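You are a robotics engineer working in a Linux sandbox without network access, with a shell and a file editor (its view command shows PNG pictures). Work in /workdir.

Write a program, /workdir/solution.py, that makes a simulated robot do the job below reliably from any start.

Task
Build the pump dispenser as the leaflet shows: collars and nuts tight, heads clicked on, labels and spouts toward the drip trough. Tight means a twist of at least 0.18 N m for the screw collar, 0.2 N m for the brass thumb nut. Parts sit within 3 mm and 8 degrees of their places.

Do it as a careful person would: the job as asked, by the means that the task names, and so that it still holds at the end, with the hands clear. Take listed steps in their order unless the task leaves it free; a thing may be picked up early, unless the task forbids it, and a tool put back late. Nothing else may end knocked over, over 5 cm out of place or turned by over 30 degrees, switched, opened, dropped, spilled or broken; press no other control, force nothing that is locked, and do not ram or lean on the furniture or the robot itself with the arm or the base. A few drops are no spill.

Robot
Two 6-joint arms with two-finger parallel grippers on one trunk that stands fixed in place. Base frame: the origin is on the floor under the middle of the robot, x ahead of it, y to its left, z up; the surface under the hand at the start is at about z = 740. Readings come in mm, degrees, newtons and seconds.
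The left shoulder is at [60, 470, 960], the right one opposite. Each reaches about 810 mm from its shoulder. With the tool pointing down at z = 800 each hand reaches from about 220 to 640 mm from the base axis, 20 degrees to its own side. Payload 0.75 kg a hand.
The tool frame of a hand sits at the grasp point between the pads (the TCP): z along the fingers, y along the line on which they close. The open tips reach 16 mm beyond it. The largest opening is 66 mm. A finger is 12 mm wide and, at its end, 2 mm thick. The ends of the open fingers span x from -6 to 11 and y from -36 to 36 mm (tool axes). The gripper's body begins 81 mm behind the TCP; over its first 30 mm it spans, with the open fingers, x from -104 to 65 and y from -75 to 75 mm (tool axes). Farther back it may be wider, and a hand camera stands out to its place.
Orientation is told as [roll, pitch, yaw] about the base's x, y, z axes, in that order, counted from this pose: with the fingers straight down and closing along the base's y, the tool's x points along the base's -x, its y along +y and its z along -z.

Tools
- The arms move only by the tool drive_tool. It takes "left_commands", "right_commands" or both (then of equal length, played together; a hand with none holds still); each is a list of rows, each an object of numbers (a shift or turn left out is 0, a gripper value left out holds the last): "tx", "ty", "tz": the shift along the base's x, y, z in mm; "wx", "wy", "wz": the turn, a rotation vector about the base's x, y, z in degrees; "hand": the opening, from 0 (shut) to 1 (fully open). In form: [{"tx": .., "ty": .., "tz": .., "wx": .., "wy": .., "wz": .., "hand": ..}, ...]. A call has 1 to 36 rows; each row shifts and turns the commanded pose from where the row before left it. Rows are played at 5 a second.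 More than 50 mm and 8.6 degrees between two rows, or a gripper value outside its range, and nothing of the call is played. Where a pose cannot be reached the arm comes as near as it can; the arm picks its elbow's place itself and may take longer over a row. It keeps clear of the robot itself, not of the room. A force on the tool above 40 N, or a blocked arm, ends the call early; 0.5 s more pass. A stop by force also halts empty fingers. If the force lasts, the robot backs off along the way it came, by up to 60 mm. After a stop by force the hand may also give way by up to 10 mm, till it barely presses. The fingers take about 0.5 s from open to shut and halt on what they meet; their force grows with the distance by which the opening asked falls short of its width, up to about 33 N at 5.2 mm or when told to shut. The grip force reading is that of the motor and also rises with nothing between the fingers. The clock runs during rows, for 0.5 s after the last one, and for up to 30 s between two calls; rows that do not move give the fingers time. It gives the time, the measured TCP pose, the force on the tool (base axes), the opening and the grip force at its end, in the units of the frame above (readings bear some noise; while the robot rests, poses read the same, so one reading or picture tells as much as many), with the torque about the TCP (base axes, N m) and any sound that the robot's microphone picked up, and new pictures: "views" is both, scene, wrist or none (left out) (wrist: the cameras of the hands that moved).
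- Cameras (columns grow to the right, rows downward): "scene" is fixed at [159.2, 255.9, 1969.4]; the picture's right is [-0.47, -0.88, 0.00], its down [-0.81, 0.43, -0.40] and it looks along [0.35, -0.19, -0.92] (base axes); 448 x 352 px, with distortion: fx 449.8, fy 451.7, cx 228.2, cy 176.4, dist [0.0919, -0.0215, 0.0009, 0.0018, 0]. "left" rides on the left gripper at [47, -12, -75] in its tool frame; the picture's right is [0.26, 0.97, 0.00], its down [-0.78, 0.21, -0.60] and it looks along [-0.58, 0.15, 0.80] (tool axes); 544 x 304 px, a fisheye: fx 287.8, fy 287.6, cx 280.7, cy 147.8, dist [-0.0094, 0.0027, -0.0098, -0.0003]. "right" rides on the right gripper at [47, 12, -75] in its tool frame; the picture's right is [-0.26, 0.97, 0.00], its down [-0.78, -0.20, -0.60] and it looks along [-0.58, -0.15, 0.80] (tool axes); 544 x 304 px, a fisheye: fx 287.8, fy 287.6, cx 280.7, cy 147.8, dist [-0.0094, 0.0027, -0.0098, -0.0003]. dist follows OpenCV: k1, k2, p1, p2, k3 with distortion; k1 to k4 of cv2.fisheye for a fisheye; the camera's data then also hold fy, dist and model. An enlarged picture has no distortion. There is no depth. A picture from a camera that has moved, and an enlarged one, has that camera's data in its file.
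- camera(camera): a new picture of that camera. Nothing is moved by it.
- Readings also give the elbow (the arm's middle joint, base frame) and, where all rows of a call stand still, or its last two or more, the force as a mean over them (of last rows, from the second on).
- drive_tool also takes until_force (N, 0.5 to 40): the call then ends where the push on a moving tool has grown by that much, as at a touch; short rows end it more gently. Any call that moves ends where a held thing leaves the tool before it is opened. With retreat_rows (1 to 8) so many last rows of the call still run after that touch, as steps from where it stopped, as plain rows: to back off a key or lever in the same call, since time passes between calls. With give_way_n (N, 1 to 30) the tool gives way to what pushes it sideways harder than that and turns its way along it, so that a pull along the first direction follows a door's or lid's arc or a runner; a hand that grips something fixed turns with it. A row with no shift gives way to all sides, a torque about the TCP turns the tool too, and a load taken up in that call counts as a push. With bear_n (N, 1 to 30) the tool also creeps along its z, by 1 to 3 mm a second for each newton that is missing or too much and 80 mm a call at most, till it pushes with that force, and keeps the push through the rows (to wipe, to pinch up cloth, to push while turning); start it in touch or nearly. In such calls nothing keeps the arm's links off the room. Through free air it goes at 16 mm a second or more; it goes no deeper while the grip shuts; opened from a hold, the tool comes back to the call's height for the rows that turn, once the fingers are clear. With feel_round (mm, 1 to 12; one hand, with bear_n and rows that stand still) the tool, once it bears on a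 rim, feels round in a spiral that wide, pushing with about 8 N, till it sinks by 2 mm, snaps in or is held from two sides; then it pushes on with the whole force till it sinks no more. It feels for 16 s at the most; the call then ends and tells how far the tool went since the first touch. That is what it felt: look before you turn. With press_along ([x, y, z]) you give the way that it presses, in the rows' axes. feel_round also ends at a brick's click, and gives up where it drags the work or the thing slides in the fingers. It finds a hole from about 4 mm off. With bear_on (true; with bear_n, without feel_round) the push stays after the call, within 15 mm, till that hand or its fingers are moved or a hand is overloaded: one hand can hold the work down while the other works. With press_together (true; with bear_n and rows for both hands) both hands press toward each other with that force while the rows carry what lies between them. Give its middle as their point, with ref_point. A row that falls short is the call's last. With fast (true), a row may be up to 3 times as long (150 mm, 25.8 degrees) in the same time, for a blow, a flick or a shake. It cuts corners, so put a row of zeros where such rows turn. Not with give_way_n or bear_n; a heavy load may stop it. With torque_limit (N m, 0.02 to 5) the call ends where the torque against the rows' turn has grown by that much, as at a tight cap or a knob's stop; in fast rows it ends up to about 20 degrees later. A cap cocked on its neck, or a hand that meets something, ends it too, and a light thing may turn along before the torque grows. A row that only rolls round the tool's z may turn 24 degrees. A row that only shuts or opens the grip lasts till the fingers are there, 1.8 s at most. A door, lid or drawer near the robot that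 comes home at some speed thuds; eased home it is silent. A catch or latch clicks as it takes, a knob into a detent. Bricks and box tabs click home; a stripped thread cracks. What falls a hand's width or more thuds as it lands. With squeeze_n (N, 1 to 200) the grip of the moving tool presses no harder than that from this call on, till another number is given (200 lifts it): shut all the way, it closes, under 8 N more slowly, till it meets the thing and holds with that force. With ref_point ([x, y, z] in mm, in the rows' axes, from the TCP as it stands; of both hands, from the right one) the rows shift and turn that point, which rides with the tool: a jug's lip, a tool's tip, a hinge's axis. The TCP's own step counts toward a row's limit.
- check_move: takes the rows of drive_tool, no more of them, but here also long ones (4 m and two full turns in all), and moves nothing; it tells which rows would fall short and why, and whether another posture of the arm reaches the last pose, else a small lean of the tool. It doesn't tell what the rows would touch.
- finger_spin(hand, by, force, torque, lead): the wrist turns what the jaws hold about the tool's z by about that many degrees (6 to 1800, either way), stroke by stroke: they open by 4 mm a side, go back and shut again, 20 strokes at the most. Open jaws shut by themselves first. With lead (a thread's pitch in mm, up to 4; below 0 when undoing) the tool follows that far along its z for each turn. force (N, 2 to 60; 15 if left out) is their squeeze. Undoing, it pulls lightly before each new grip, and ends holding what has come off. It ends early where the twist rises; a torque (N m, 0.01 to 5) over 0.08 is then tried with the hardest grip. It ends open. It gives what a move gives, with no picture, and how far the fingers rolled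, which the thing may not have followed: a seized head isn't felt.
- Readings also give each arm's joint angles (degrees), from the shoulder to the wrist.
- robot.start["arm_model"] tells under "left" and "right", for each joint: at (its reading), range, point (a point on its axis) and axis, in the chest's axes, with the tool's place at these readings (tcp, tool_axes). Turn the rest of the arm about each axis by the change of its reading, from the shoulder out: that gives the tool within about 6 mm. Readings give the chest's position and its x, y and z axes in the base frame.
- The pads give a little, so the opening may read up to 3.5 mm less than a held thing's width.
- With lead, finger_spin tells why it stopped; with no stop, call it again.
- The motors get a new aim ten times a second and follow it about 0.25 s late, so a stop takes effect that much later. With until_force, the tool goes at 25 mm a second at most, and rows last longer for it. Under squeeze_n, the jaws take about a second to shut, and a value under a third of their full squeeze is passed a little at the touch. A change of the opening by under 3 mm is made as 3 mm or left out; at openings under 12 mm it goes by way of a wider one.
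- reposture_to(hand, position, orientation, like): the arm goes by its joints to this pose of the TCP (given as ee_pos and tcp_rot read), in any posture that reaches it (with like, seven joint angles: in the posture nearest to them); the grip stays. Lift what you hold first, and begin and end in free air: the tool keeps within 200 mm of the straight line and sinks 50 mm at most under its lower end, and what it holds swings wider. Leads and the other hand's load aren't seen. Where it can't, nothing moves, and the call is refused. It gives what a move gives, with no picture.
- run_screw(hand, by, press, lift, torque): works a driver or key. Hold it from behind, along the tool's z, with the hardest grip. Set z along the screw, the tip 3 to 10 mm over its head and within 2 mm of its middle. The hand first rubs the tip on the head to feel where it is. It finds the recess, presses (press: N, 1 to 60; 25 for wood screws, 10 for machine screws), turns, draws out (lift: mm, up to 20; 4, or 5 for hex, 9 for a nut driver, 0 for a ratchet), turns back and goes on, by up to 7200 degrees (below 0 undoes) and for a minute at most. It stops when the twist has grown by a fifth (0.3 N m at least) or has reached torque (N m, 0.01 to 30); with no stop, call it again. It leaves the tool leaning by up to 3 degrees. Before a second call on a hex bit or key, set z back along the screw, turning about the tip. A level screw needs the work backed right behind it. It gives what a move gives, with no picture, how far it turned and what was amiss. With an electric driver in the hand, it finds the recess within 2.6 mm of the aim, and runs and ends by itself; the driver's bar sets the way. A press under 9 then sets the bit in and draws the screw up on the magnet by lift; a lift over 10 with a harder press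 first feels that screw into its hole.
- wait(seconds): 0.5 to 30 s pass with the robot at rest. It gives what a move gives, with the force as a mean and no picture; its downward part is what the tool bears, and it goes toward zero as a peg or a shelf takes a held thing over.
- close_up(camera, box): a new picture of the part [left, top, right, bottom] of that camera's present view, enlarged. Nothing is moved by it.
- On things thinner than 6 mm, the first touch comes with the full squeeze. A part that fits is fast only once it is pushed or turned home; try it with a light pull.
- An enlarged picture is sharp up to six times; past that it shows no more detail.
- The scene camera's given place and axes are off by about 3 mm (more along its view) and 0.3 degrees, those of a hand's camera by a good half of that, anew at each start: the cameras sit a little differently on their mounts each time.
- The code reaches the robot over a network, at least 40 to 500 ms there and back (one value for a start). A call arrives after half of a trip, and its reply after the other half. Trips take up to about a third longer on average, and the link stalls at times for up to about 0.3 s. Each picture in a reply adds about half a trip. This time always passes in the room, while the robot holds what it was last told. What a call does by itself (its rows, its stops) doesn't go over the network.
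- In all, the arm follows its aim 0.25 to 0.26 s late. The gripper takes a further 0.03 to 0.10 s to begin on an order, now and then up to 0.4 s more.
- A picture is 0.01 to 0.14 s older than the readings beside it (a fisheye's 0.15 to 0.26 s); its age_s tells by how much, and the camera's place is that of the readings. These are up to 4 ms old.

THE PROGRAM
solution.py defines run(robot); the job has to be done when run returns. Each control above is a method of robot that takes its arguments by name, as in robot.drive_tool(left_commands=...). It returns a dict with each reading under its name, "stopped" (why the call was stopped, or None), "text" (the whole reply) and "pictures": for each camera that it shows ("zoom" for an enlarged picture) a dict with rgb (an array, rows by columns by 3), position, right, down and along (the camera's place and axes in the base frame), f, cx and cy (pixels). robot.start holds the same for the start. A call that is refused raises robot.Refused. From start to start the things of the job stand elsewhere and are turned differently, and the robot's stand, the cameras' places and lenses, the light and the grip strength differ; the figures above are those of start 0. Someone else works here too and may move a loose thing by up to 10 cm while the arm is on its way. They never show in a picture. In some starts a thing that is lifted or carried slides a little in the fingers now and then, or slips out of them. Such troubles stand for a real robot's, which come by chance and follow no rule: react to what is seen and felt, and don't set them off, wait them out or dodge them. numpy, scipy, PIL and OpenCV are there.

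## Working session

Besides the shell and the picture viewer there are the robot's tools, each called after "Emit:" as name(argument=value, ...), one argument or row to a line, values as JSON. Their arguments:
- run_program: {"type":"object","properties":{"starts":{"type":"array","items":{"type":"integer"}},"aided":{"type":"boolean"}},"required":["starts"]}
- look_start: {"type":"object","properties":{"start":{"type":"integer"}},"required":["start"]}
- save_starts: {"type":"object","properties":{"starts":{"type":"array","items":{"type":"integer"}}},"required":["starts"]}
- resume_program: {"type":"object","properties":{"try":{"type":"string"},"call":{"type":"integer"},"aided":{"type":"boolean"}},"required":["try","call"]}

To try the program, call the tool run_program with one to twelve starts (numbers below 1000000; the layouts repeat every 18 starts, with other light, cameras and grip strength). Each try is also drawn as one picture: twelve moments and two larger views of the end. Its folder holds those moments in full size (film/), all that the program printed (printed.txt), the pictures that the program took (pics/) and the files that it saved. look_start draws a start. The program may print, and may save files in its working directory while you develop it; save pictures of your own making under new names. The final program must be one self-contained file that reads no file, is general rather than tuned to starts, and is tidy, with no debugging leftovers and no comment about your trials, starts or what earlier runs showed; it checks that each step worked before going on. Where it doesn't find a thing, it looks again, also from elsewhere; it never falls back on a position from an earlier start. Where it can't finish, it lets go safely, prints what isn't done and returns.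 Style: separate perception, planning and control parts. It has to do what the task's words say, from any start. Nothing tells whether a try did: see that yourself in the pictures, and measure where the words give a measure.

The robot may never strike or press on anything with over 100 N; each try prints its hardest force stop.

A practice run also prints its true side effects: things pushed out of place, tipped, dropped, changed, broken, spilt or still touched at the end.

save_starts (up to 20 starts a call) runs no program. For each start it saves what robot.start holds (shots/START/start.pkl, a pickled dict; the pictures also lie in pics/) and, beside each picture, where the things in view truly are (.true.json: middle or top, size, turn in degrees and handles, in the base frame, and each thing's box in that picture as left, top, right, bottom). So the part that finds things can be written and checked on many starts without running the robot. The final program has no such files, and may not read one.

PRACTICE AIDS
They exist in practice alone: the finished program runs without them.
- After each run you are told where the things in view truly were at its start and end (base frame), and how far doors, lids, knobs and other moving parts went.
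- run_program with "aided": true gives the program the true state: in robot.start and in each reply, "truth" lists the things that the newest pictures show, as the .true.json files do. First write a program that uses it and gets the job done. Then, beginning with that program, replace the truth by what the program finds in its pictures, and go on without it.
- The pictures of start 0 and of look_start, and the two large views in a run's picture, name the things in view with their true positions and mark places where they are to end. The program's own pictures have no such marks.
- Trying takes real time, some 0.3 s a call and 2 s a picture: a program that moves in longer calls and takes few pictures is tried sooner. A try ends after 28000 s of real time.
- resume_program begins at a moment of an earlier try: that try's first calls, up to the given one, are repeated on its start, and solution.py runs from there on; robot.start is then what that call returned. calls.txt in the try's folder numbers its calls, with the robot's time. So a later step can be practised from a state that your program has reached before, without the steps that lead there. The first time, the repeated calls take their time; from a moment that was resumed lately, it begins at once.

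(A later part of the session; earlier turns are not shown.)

View /workdir/view/a.png

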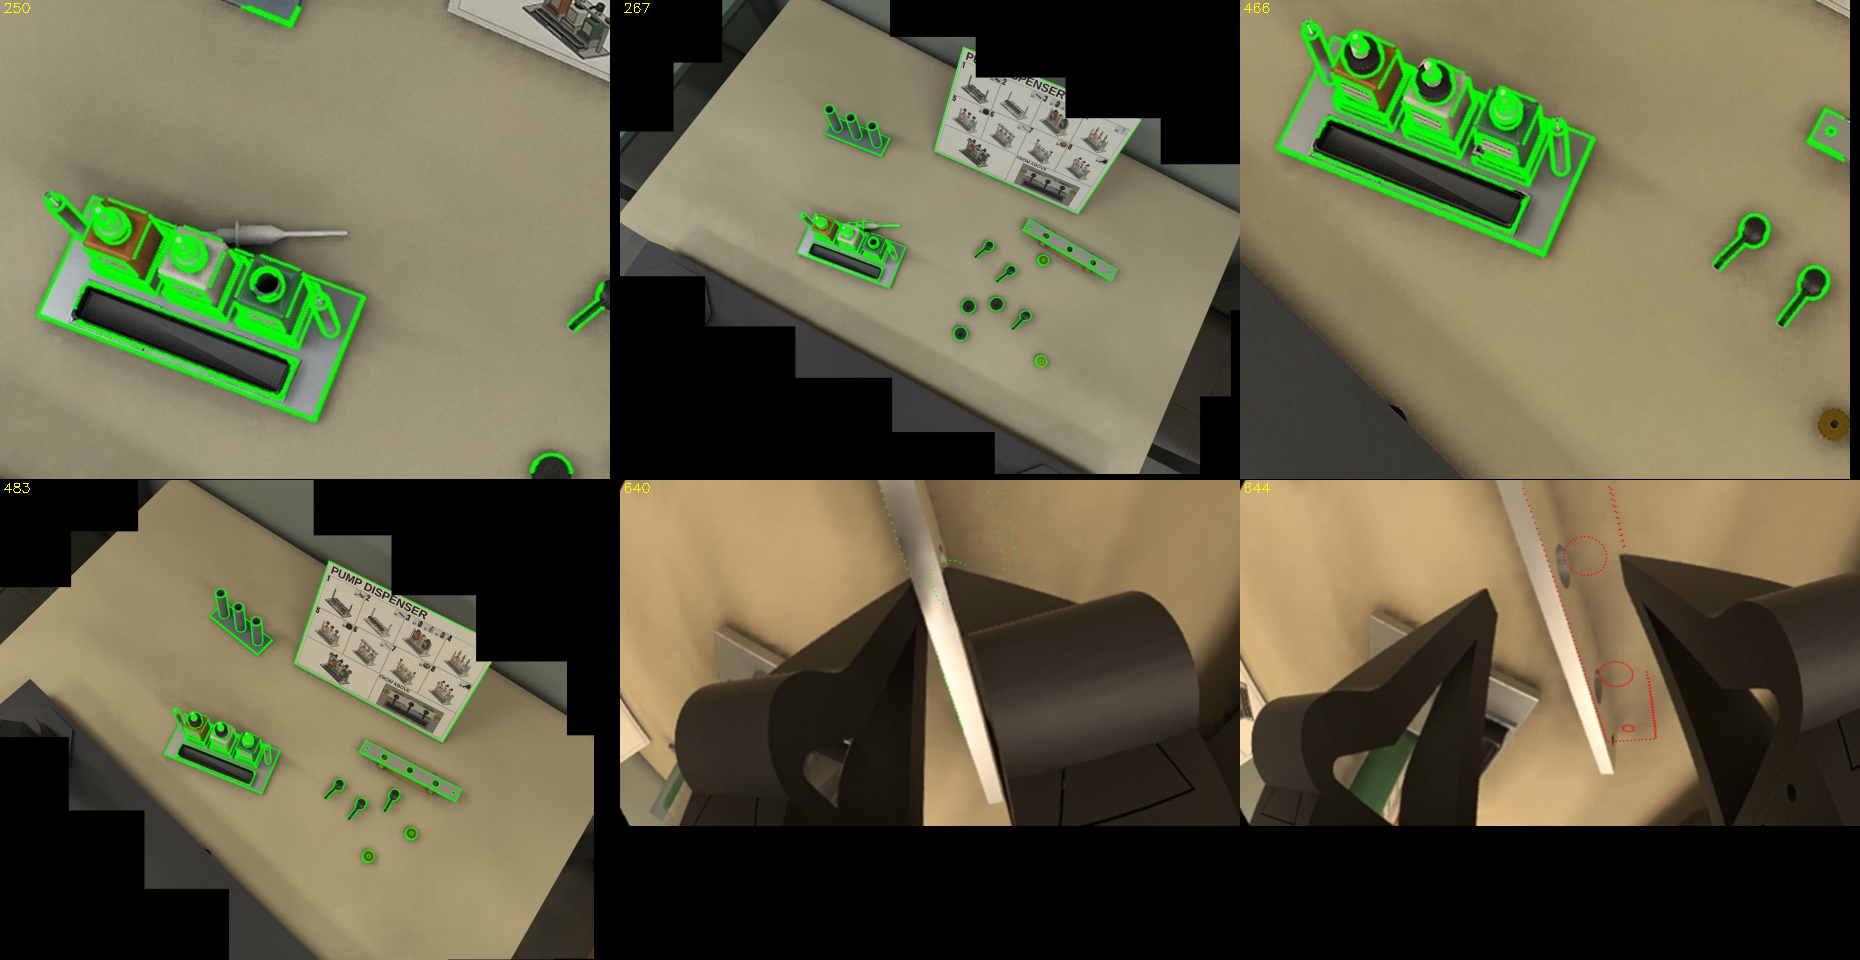

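```bash
cd /workdir && wc -l src/* && cat src/a_geometry.py src/b_parts.py
```

```text
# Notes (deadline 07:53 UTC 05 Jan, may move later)
Leaflet: 1 stand, 2 trough into seat in front of pockets, 3 flasks (orange left(+y), white mid, green right; labels to trough), 4 tubes, 5 collars, 6 bar, 7 two nuts, 8 heads (spouts to trough).
truth lists omit the second nut. dev/tab.py prints layouts. dev/montage.py out cols scale files.
Arm: upper 306, forearm 300, wrist->TCP 200. Stand is beyond straight-down reach of both arms.
   271 src/a_geometry.py
   290 src/b_parts.py
   261 src/c_view.py
   207 src/d_world.py
   244 src/e_eyes.py
   480 src/f_plan.py
   197 src/g_arm.py
   245 src/h_robot.py
   121 src/i_fasten.py
   197 src/j_job.py
  2513 total
"""Builds the pump dispenser with two soft arms.

The left arm pulls the stand into its own reach and assembles the parts in the leaflet's order;
the right arm passes it the parts that lie too far off. Every grasp and every fit is aimed by
matching edge models of the parts to the hand camera's picture.

Units are millimetres, degrees and newtons; a pose is a 4 x 4 matrix.
"""
import contextlib
import copy
import functools
import itertools
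from dataclasses import dataclass, replace

import cv2
import numpy as np
from scipy.spatial.transform import Rotation

# ======================================================================================
# Geometry
# ======================================================================================

TABLE_Z = 740.0
TABLE_AREA = np.array([(225.0, -570.0), (830.0, 630.0)])      # where things are laid out
TABLE_TOP = np.array([(200.0, -650.0), (900.0, 700.0)])       # where they may roll
UP = np.array([0.0, 0.0, 1.0])


def unit(v):
    v = np.asarray(v, float)
    return v / np.maximum(np.linalg.norm(v, axis=-1, keepdims=True), 1e-9)


def wrap(angle, period=360.0):
    return (angle + period / 2) % period - period / 2


def turn(vector):
    """The rotation matrix of a rotation vector."""
    return cv2.Rodrigues(np.radians(np.asarray(vector, float)))[0]


def turn_vector(rotation):
    return Rotation.from_matrix(rotation).as_rotvec(degrees=True)


def pose_of(position=(0, 0, 0), rotation=None):
    pose = np.eye(4)
    pose[:3, 3] = position
    if rotation is not None:
        pose[:3, :3] = rotation
    return pose


def upright(x, y, z=TABLE_Z, yaw=0.0):
    return pose_of((x, y, z), turn((0, 0, yaw)))


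def inverse(pose):
    return pose_of(-pose[:3, :3].T @ pose[:3, 3], pose[:3, :3].T)


def apply(pose, points):
    return np.asarray(points, float) @ pose[:3, :3].T + pose[:3, 3]


def shifted(pose, shift):
    return pose_of(pose[:3, 3] + shift, pose[:3, :3])


def spun(pose, angle):
    return pose @ pose_of(rotation=turn(angle * UP))


def yaw_of(pose):
    return np.degrees(np.arctan2(pose[1, 0], pose[0, 0]))


def tilt_of(pose):
    return np.degrees(np.arccos(np.clip(pose[2, 2], -1, 1)))


def heading(vector):
    return np.degrees(np.arctan2(vector[1], vector[0]))


def twist_about(pivot, twist):
    """The motion that shifts a pivot by twist[:3] and turns about it by twist[3:]."""
    rotation = turn(twist[3:])
    return pose_of(pivot + twist[:3] - rotation @ pivot, rotation)


def twist_between(start, end, pivot=None):
    """The twist about a pivot (the start's origin, unless given) that leads from start to end."""
    pivot = start[:3, 3] if pivot is None else pivot
    motion = end @ inverse(start)
    return np.r_[apply(motion, pivot) - pivot, turn_vector(motion[:3, :3])]


def lever(pose, pivot):
    """The matrix that turns a twist in a pose's own axes into a twist about the pivot."""
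    rotation = pose[:3, :3]
    swing = np.radians(np.cross(rotation.T, pivot - pose[:3, 3]).T)
    return np.block([[rotation, swing], [np.zeros((3, 3)), rotation]])


def blend(start, end, share):
    return twist_about(start[:3, 3], share * twist_between(start, end)) @ start


def table_grid(step, area=TABLE_AREA):
    x, y = np.meshgrid(*(np.arange(low, high + 1, step) for low, high in np.transpose(area)))
    return np.c_[x.ravel(), y.ravel(), np.full(x.size, TABLE_Z)]


def around(point, radius):
    return np.clip(point[:2], *TABLE_TOP) + np.array([(-radius,), (radius,)])


def corners_of(box):
    return np.array(list(itertools.product(*np.transpose(box))), float)


def hoops(start, end, radius, count):
    """Rings of points along a rod."""
    angles = np.linspace(0, 2 * np.pi, 10, endpoint=False)
    ring = radius * np.c_[np.cos(angles), np.sin(angles)] @ np.linalg.svd((end - start)[None])[2][1:]
    return [centre + ring for centre in np.linspace(start, end, count)]


class Shape:
    """The edges that a thing shows in a picture, and the boxes and rods that it fills."""

    SPACING = 2.5

    def __init__(self, dark=False):
        self.dark = dark
        self.points = np.zeros((0, 3))
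        self.tangents = np.zeros((0, 3))
        self.radii = np.zeros(0)
        self.boxes = []
        self.rods = []

    def _add(self, points, tangents, radius):
        self.points = np.vstack([self.points, points])
        self.tangents = np.vstack([self.tangents, np.broadcast_to(tangents, points.shape)])
        self.radii = np.r_[self.radii, np.full(len(points), radius)]

    def line(self, start, end, radius=0.0):
        """A straight edge; with a radius, the two outlines of a rod about that line."""
        start, end = np.array(start, float), np.array(end, float)
        count = max(3, round(np.linalg.norm(end - start) / self.SPACING))
        points = start + (np.arange(count)[:, None] + 0.5) / count * (end - start)
        for side in (radius, -radius) if radius else (0.0,):
            self._add(points, unit(end - start), side)

    def loop(self, corners, radius=0.0):
        for start, end in zip(corners, corners[1:] + corners[:1]):
            self.line(start, end, radius)

    def frame(self, x, y, z, half_x, half_y, radius=0.0):
        signs = ((1, 1), (1, -1), (-1, -1), (-1, 1))
        self.loop([(x + i * half_x, y + j * half_y, z) for i, j in signs], radius)

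    def ring(self, x, y, z, radius):
        angles = np.linspace(0, 2 * np.pi, max(12, round(radius * 4)), endpoint=False)
        cos, sin, zero = np.cos(angles), np.sin(angles), 0 * angles
        self._add(np.c_[x + radius * cos, y + radius * sin, z + zero], np.c_[-sin, cos, zero], 0.0)

    def fill(self, x, y, low, high, half_x, half_y):
        self.boxes.append([(x - half_x, y - half_y, low), (x + half_x, y + half_y, high)])

    def box(self, x, y, low, high, half_x, half_y, solid=True):
        for z in (low, high):
            self.frame(x, y, z, half_x, half_y)
        for i, j in itertools.product((-half_x, half_x), (-half_y, half_y)):
            self.line((x + i, y + j, low), (x + i, y + j, high))
        if solid:
            self.fill(x, y, low, high, half_x, half_y)

    def rod(self, start, end, radius):
        self.line(start, end, radius)
        self.rods.append((np.array(start, float), np.array(end, float), radius))

    def cylinder(self, x, y, low, high, radius):
        self.rod((x, y, low), (x, y, high), radius)
        self.ring(x, y, low, radius)
        self.ring(x, y, high, radius)

    def rounded_box(self, low, high, half_x, half_y, radius):
        a, b = half_x - radius, half_y - radius
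        corners = [(a, b), (a, -b), (-a, -b), (-a, b)]
        for corner, following in zip(corners, corners[1:] + corners[:1]):
            self.rod((*corner, low + radius), (*corner, high - radius), radius)
            for z in (low + radius, high - radius):
                self.rod((*corner, z), (*following, z), radius)
        self.fill(0, 0, low, high, a, b)
        self.fill(0, 0, low + radius, high - radius, half_x, b)
        self.fill(0, 0, low + radius, high - radius, a, half_y)

    def skin(self):
        """Points on the surface, a few millimetres apart."""
        clouds = [self.points[self.radii == 0]]
        for start, end, radius in self.rods:
            clouds += hoops(start, end, radius, 2 + int(np.linalg.norm(end - start) / 8))
< truncated lines 264-294 >
...ation(np.vstack(clouds))[:60]

    def edges(self, eye):
        """Edge points as seen from the eye, and the direction across each edge."""
        sight = eye - self.points
        sight -= self.tangents * np.sum(sight * self.tangents, axis=1, keepdims=True)
        across = unit(np.cross(self.tangents, sight))
        radii = self.radii[:, None]
        lean = np.minimum(np.abs(radii) / (np.linalg.norm(sight, axis=1, keepdims=True) + 1e-6), 1)
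        points = self.points + radii * np.sqrt(1 - lean ** 2) * across
        return points + np.abs(radii) * lean * unit(sight), across

    def depth(self, eye, rays, shrink=0.15):
        """How far each ray from the eye runs until it meets the shape (inf if it misses)."""
        nearest = np.full(len(rays), np.inf)
        slopes = 1 / np.where(np.abs(rays) < 1e-9, 1e-9, rays).T
        for low, high in self.boxes:
            a = (np.add(low, shrink) - eye)[:, None] * slopes
            b = (np.subtract(high, shrink) - eye)[:, None] * slopes
            enter, leave = np.minimum(a, b).max(0), np.maximum(a, b).min(0)
            nearest = np.where((enter < leave) & (leave > 0), np.minimum(nearest, enter), nearest)
        for start, end, radius in self.rods:
            length = np.linalg.norm(end - start)
            axis, offset = (end - start) / length, eye - start
            rise, height = rays @ axis + 1e-9, offset @ axis
            a, b = 1 - rise ** 2 + 1e-8, rays @ offset - rise * height
            gap = b * b - a * (offset @ offset - height ** 2 - (radius - shrink) ** 2)
            root = np.sqrt(np.maximum(gap, 0))
            foot, top = -height / rise, (length - height) / rise
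            enter = np.maximum((-b - root) / a, np.minimum(foot, top))
            leave = np.minimum((-b + root) / a, np.maximum(foot, top))
            nearest = np.where((enter < leave) & (leave > 0), np.minimum(nearest, enter), nearest)
        return nearest


# ======================================================================================
# The parts. Each frame lies under the part's middle, with -x toward label, spout or trough.
# ======================================================================================

PLATE_TOP, RAIL_TOP, POCKET_TOP, POST_TOP, STUD_TOP = 10.0, 15.0, 44.0, 122.0, 144.0
ROW_X, SEAT_X = 20.0, -34.0         # the row of pockets and posts; the trough's seat
POCKET_YS, POST_YS = (66.0, 0.0, -66.0), (112.0, -112.0)
NECK_TOP, STEM_TOP, TUBE_LENGTH = 106.0, 39.0, 95.0
LABEL = np.array([-22.3, 0.0, 68.0])        # the middle of the print on a flask
SLEEVE_YS, SLEEVE_TOP = (60.0, 0.0, -60.0), 109.0
CRADLE_TOP, BAR_THICKNESS = 18.0, 8.0
BAR_WEB = 7.3       # beside its middle hole: pads that close further than this have rolled the bar square to them


def stand_shape():
    shape = Shape()
    shape.box(-0.4, 0, 2, PLATE_TOP, 56.5, 127.5)
    for y in POCKET_YS:
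        shape.box(ROW_X, y, PLATE_TOP, POCKET_TOP, 25.8, 25.8, solid=False)
        shape.frame(ROW_X, y, POCKET_TOP, 23.1, 23.1)
        for wall in (-24.5, 24.5):
            shape.fill(ROW_X + wall, y, PLATE_TOP, POCKET_TOP, 1.3, 25.8)
            shape.fill(ROW_X, y + wall, PLATE_TOP, POCKET_TOP, 25.8, 1.3)
        shape.loop([(ROW_X - 26, y + dy, z) for dy, z in ((-22, 29.7), (22, 29.7), (22, 43.5), (-22, 43.5))])
    for y, side in zip(POST_YS, (1, -1)):
        shape.cylinder(ROW_X, y, PLATE_TOP, POST_TOP, 6.5)
        shape.rod((ROW_X, y, POST_TOP), (ROW_X, y, STUD_TOP), 2.9)
        rail = [(SEAT_X + x, side * end) for x, end in ((-17.8, 30), (-17.8, 96.3), (17.8, 96.3), (17.8, 30))]
        for z, (start, end) in itertools.product((PLATE_TOP, RAIL_TOP), zip(rail, rail[1:])):
            shape.line((*start, z), (*end, z))
        for x, middle, half_x, half_y in ((-19, 63, 1.2, 33), (19, 63, 1.2, 33), (0, 97.5, 20.2, 1.2)):
            shape.fill(SEAT_X + x, side * middle, PLATE_TOP - 1, RAIL_TOP, half_x, half_y)
    return shape


def trough_shape():
    shape = Shape(dark=True)
    shape.box(0, 0, 2.7, 17.3, 16.4, 89)
    shape.box(0, 0, 2.7, 17.3, 10.4, 95)
    for x, y in itertools.product((-10.4, 10.4), (-89, 89)):
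        shape.cylinder(x, y, 2.7, 17.3, 6)
    return shape


def flask_shape():
    shape = Shape()
    shape.rounded_box(0, 92, 22, 22, 5)
    shape.cylinder(0, 0, 92, NECK_TOP, 11.8)
    shape.ring(0, 0, NECK_TOP, 9)
    shape.loop([(-22.1, y, z) for y, z in ((-16.7, 42), (16.7, 42), (16.7, 82.5), (-16.7, 82.5))])
    return shape


def tube_shape():
    """The frame lies under the flange."""
    shape = Shape()
    for low, high, radius in ((0, 2, 12), (2, 16.5, 6.4), (19, STEM_TOP, 3.9)):
        shape.cylinder(0, 0, low, high, radius)
    shape.rod((0, 0, -28), (0, 0, -1), 7.5)
    shape.rod((0, 0, -TUBE_LENGTH), (0, 0, -36), 3)
    return shape


def collar_shape():
    shape = Shape(dark=True)
    shape.cylinder(0, 0, 0, 17, 16)
    return shape


def bar_shape():
    shape = Shape()
    shape.box(0, 0, 0, BAR_THICKNESS, 16, 125, solid=False)
    for side in (-1, 1):
        for x, y, half_x, half_y in ((12, 0, 4, 125), (0, 33, 16, 25), (0, 99.5, 16, 25.5)):
            shape.fill(side * x, side * y, 0, BAR_THICKNESS, half_x, half_y)
    for y in POCKET_YS + POST_YS:
        shape.ring(0, y, BAR_THICKNESS, 8.7 if y in POCKET_YS else 3.4)
    return shape


def nut_shape():
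    shape = Shape()
    shape.cylinder(0, 0, 5, 14.4, 12.9)
    shape.cylinder(0, 0, 0, 5, 6.9)
    shape.ring(0, 0, 15, 3.3)
    return shape


def head_shape():
    shape = Shape(dark=True)
    shape.cylinder(0, 0, 0, 21.2, 11.4)
    shape.rod((-10.4, 0, 18.1), (-39.7, 0, 18.1), 3.8)
    shape.rod((-39.7, 0, 18.1), (-46.2, 0, 10.8), 3.8)
    return shape


def rack_shape():
    shape = Shape()
    shape.box(0, 0, 0, 7, 28, 85)
    for y in SLEEVE_YS:
        shape.cylinder(0, y, 7, SLEEVE_TOP, 13)
    return shape


def cradle_shape():
    shape = Shape()
    shape.box(0, 0, 0, 4, 22, 72)
    for y in (-66, 66):
        shape.box(0, y, 4, CRADLE_TOP, 22, 6)
    return shape


def leaflet_shape():
    """A sheet that stands on its long edge."""
    shape = Shape()
    shape.loop([(0, 210, 0), (0, -210, 0), (0, -210, 299), (0, 210, 299)])
    shape.fill(0.5, 0, 0, 299, 0.5, 210)
    return shape


# Colours against the table's: bounds on log green, log red / green and log blue / green.
GREY = ((-0.55, -0.11, 0.08), (0.15, 0.0, 0.26))
SLATE = ((-1.1, -0.22, 0.1), (-0.2, -0.085, 0.4))
BLACK = ((-9.0, -0.16, 0.0), (-0.55, 0.06, 0.5))
WHITE = ((-0.12, -0.1, 0.045), (9.0, 0.03, 0.3))
ORANGE = ((-1.2, 0.26, -9.0), (0.2, 9.0, -0.1))
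GREEN = ((-1.2, -9.0, -0.5), (0.2, -0.22, 0.2))
BRASS = ((-1.2, 0.05, -9.0), (0.4, 0.3, -0.35))
WOOD = ((-1.0, 0.08, -0.4), (0.0, 0.3, -0.05))


@dataclass(frozen=True)
class Handle:
    """Where the pads close on a part."""
    point: tuple
    width: float
    approach: float             # the opening on the way there
    release: float              # the opening to let go of it
    play: float = 4.0           # how far from the width the pads may stop in a sound grip


@dataclass(frozen=True, eq=False)
class Kind:
    name: str
    shape: Shape
    colour: tuple
    span: float = 360.0         # the range of turns about z that are told apart; 0 if round
    handles: tuple = ()         # the usual one, then those for awkward cases
    rests: tuple = (np.eye(4),)     # its poses on a table at the origin: as laid out, then as fallen
    lift: float = 25.0          # how far it has to rise to come free
    thread: float = 0.0         # how far it sinks in a turn
    tight: float = 0.0          # N m
    flat: tuple = ()            # two radii between which its top is flat and its underside is not
    score: float = 0.5          # how well it has to match to count as found


def lying(height, *turns):
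    return pose_of(height * UP, functools.reduce(np.matmul, map(turn, turns)))


STANDING, SIDEWAYS, OVER = np.eye(4), (0, 90, 0), (0, 180, 0)
STAND = Kind("stand", stand_shape(), GREY, score=0.42)
TROUGH = Kind("drip trough", trough_shape(), BLACK, 180, (Handle((0, 0, 17.5), 33, 55, 36),), score=0.68)
SHAMPOO = Kind("shampoo flask", flask_shape(), ORANGE, 360,
               (Handle((0, 0, 101), 24, 46, 31), Handle((0, 0, 42), 51, 66, 64, 10)),
               (STANDING, lying(22, (0, -90, 0)), lying(29, (0, -90, 0), (0, 0, 45))), score=0.57)
CONDITIONER = replace(SHAMPOO, name="conditioner flask", colour=WHITE)
BODY_WASH = replace(SHAMPOO, name="body wash flask", colour=GREEN)
TUBE = Kind("dip tube", tube_shape(), WHITE, 0, (Handle((0, 0, 11), 13, 44, 22), Handle((0, 0, -20), 15, 30, 28)),
            (lying(12, (0, 84.6, 0)),), lift=TUBE_LENGTH + 8)
COLLAR = Kind("screw collar", collar_shape(), BLACK, 0, (Handle((0, 0, 11), 32, 54, 39),),
              (STANDING, lying(16, SIDEWAYS), lying(17, OVER)), thread=3, tight=0.18, flat=(9.5, 13.8), score=0.68)
BAR = Kind("locking bar", bar_shape(), GREY, 180,
           (Handle((0, 0, 5), 32, 54, 41), *(Handle((x, 0, 4), 10, 22, 19) for x in (-11.5, 11.5))),
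           (pose_of(CRADLE_TOP * UP), STANDING), score=0.62)
NUT = Kind("thumb nut", nut_shape(), BRASS, 0, (Handle((0, 0, 10), 25.5, 47, 37),),
           (STANDING, lying(12.9, SIDEWAYS), lying(15, OVER)), thread=1, tight=0.2, flat=(5.5, 10.5))
HEAD = Kind("pump head", head_shape(), BLACK, 360, (Handle((0, 0, 11), 23, 45, 32), Handle((0, 0, 5), 23, 36, 30)),
            (STANDING, lying(11.4, SIDEWAYS), lying(22.5, OVER),
             lying(11.4, SIDEWAYS, (0, 0, 99.5)), lying(11.4, SIDEWAYS, (0, 0, -99.5))), score=0.68)
RACK = Kind("tube rack", rack_shape(), SLATE, 180, score=0.45)
CRADLE = Kind("bar rest", cradle_shape(), WOOD, 180)
LEAFLET = Kind("leaflet", leaflet_shape(), WHITE, 60, rests=(lying(0, (0, 30, 0)),))
FLASKS = (SHAMPOO, CONDITIONER, BODY_WASH)      # from left to right, as on the leaflet


# ======================================================================================
# The robot
# ======================================================================================

SIDES = {"left": -1, "right": 1}
TOOL_DOWN = np.diag([-1.0, 1.0, -1.0])
UPPER_ARM, FOREARM, HAND_LENGTH = np.array([59.55, 0.0, 300.0]), 300.0, 200.0
FULL_OPENING, TIP_Z, PAD_GIVE = 66.0, 16.0, 1.5

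# Convex hulls of a shut finger in the tool frame.
BLADE = np.array([(8.8, -0.2, 16), (8.8, 0.8, 16), (-1.2, -0.3, 16.1), (-29.5, 7.4, -68.5),
                  (24.9, 39.7, -68.5), (24.9, 9, -68.5), (-29.5, 39.7, -68.5)])
KNUCKLE = np.array([(17.7 + 10.5 * np.cos(a), y, -50.5 + 10.5 * np.sin(a))
                    for a in np.radians(range(-90, 91, 30)) for y in (6, 25)]
                   + [(x, y, -80) for x in (-20, 18) for y in (8, 34)])
# The gripper's rail, its two cameras and the wrist as boxes in the tool frame.
HAND_BOXES = np.array([[(-38, -75, -150), (38, 75, -68)], [(-104, -28, -150), (0, 28, -81)],
                       [(0, -32, -120), (66, 32, -66)], [(-40, -45, -245), (40, 45, -150)]])


def shoulder(side):
    return np.array([60.0, -470.0 * SIDES[side], 960.0])


def links(side, joints):
    """The pose of each link; the last one is the tool."""
    roll, pitch = SIDES[side] * UP, np.array([0.0, 1.0, 0.0])
    offsets = (shoulder(side), 0 * UP, UPPER_ARM, FOREARM * UP, 0 * UP, HAND_LENGTH * UP)
    steps = [pose_of(offset, turn(angle * axis))
             for offset, axis, angle in zip(offsets, (roll, pitch, pitch, roll, pitch, roll), joints)]
    return list(itertools.accumulate(steps, np.matmul))


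def tool_pose(side, joints):
    return links(side, joints)[-1]


def jacobian(side, joints, pivot=None):
    """The tool's twist about a pivot (the TCP, unless given) for each degree of each joint."""
    poses = links(side, joints)
    pivot = poses[-1][:3, 3] if pivot is None else pivot
    axes = np.array([pose[:3, 1] if i in (1, 2, 4) else SIDES[side] * pose[:3, 2] for i, pose in enumerate(poses)])
    return np.c_[np.radians(np.cross(axes, [pivot - pose[:3, 3] for pose in poses])), axes].T


def joints_for(side, pose):
    """The elbow-up, wrist-down posture for a tool pose; the arm is straight if that is too far."""
    wrist = pose[:3, 3] - HAND_LENGTH * pose[:3, 2] - shoulder(side)
    upper, bend = np.linalg.norm(UPPER_ARM), np.arctan2(UPPER_ARM[0], UPPER_ARM[2])
    elbow = np.arccos(np.clip((wrist @ wrist - upper ** 2 - FOREARM ** 2) / (2 * upper * FOREARM), -1, 1))
    swing = np.arctan2(wrist[1], wrist[0])
    lift = (np.arctan2(np.hypot(wrist[0], wrist[1]), wrist[2])
            - np.arctan2(FOREARM * np.sin(elbow), upper + FOREARM * np.cos(elbow)))
    rest = (turn(np.degrees((0, 0, swing))) @ turn(np.degrees((0, lift + elbow, 0)))).T @ pose[:3, :3]
    sign = SIDES[side]
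    return np.degrees([sign * swing, lift - bend, elbow + bend, sign * np.arctan2(rest[1, 2], rest[0, 2]),
                       np.arccos(np.clip(rest[2, 2], -1, 1)), sign * np.arctan2(rest[2, 1], -rest[2, 0])])


def gravity_load(side, joints):
    """The hand's lever on each joint, in metres: the joints sag in proportion to it."""
    weight_at = apply(tool_pose(side, joints), (0, 0, -HAND_LENGTH / 2))
    return -np.degrees(jacobian(side, joints, weight_at)[2]) / 1000


def finger_hulls(opening):
    return [(hull + (0, opening / 2, 0)) * (1, side, 1) for hull in (BLADE, KNUCKLE) for side in (-1, 1)]


def hand_hulls(opening):
    return [corners_of(box) for box in HAND_BOXES] + finger_hulls(opening)


def arm_hulls(side, joints, opening):
    """Convex point sets that cover the whole arm."""
    *poses, tool = links(side, joints)
    base, elbow, wrist = (pose[:3, 3] for pose in poses[1:4])
    ball = 58 * unit(np.delete(list(itertools.product((-1, 0, 1), repeat=3)), 13, axis=0))
    spine = (base - 150 * UP, base, elbow, wrist)
    return ([np.r_[start + ball, end + ball] for start, end in zip(spine, spine[1:])]
            + [apply(tool, hull) for hull in hand_hulls(opening)])


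def finger_shape(opening):
    """The edges of the fingers that stand out in their own hand's camera."""
    shape = Shape()
    for near, outer, far, far_base, outer_base, *_ in finger_hulls(opening)[:2]:
        shape.line(near, far)
        shape.line(far, far + 0.55 * (far_base - far))
        shape.line(outer, outer + 0.45 * (outer_base - outer))
    return shape


def hand_distance(points, opening, stroke):
    """How far the nearest of some points in the tool frame is from the hand, as each finger closes by a stroke."""
    x, y, z = points[:, 0], np.abs(points[:, 1]) - opening / 2, points[:, 2]
    back = TIP_Z - z
    gaps = [np.c_[np.maximum(0.98 * (x - 9 - 0.24 * back), 0.95 * (-x - 1.5 - 0.33 * back)),
                  np.maximum(-y - stroke, 0.91 * (y - 1.5 - 0.46 * back)), np.maximum(-back, back - 90)]]
    gaps += [np.maximum(low - points, points - high) for low, high in HAND_BOXES]
    gaps = np.vstack(gaps)
    return np.min(np.linalg.norm(np.maximum(gaps, 0), axis=1) + np.minimum(gaps.max(1), 0), initial=np.inf)
```

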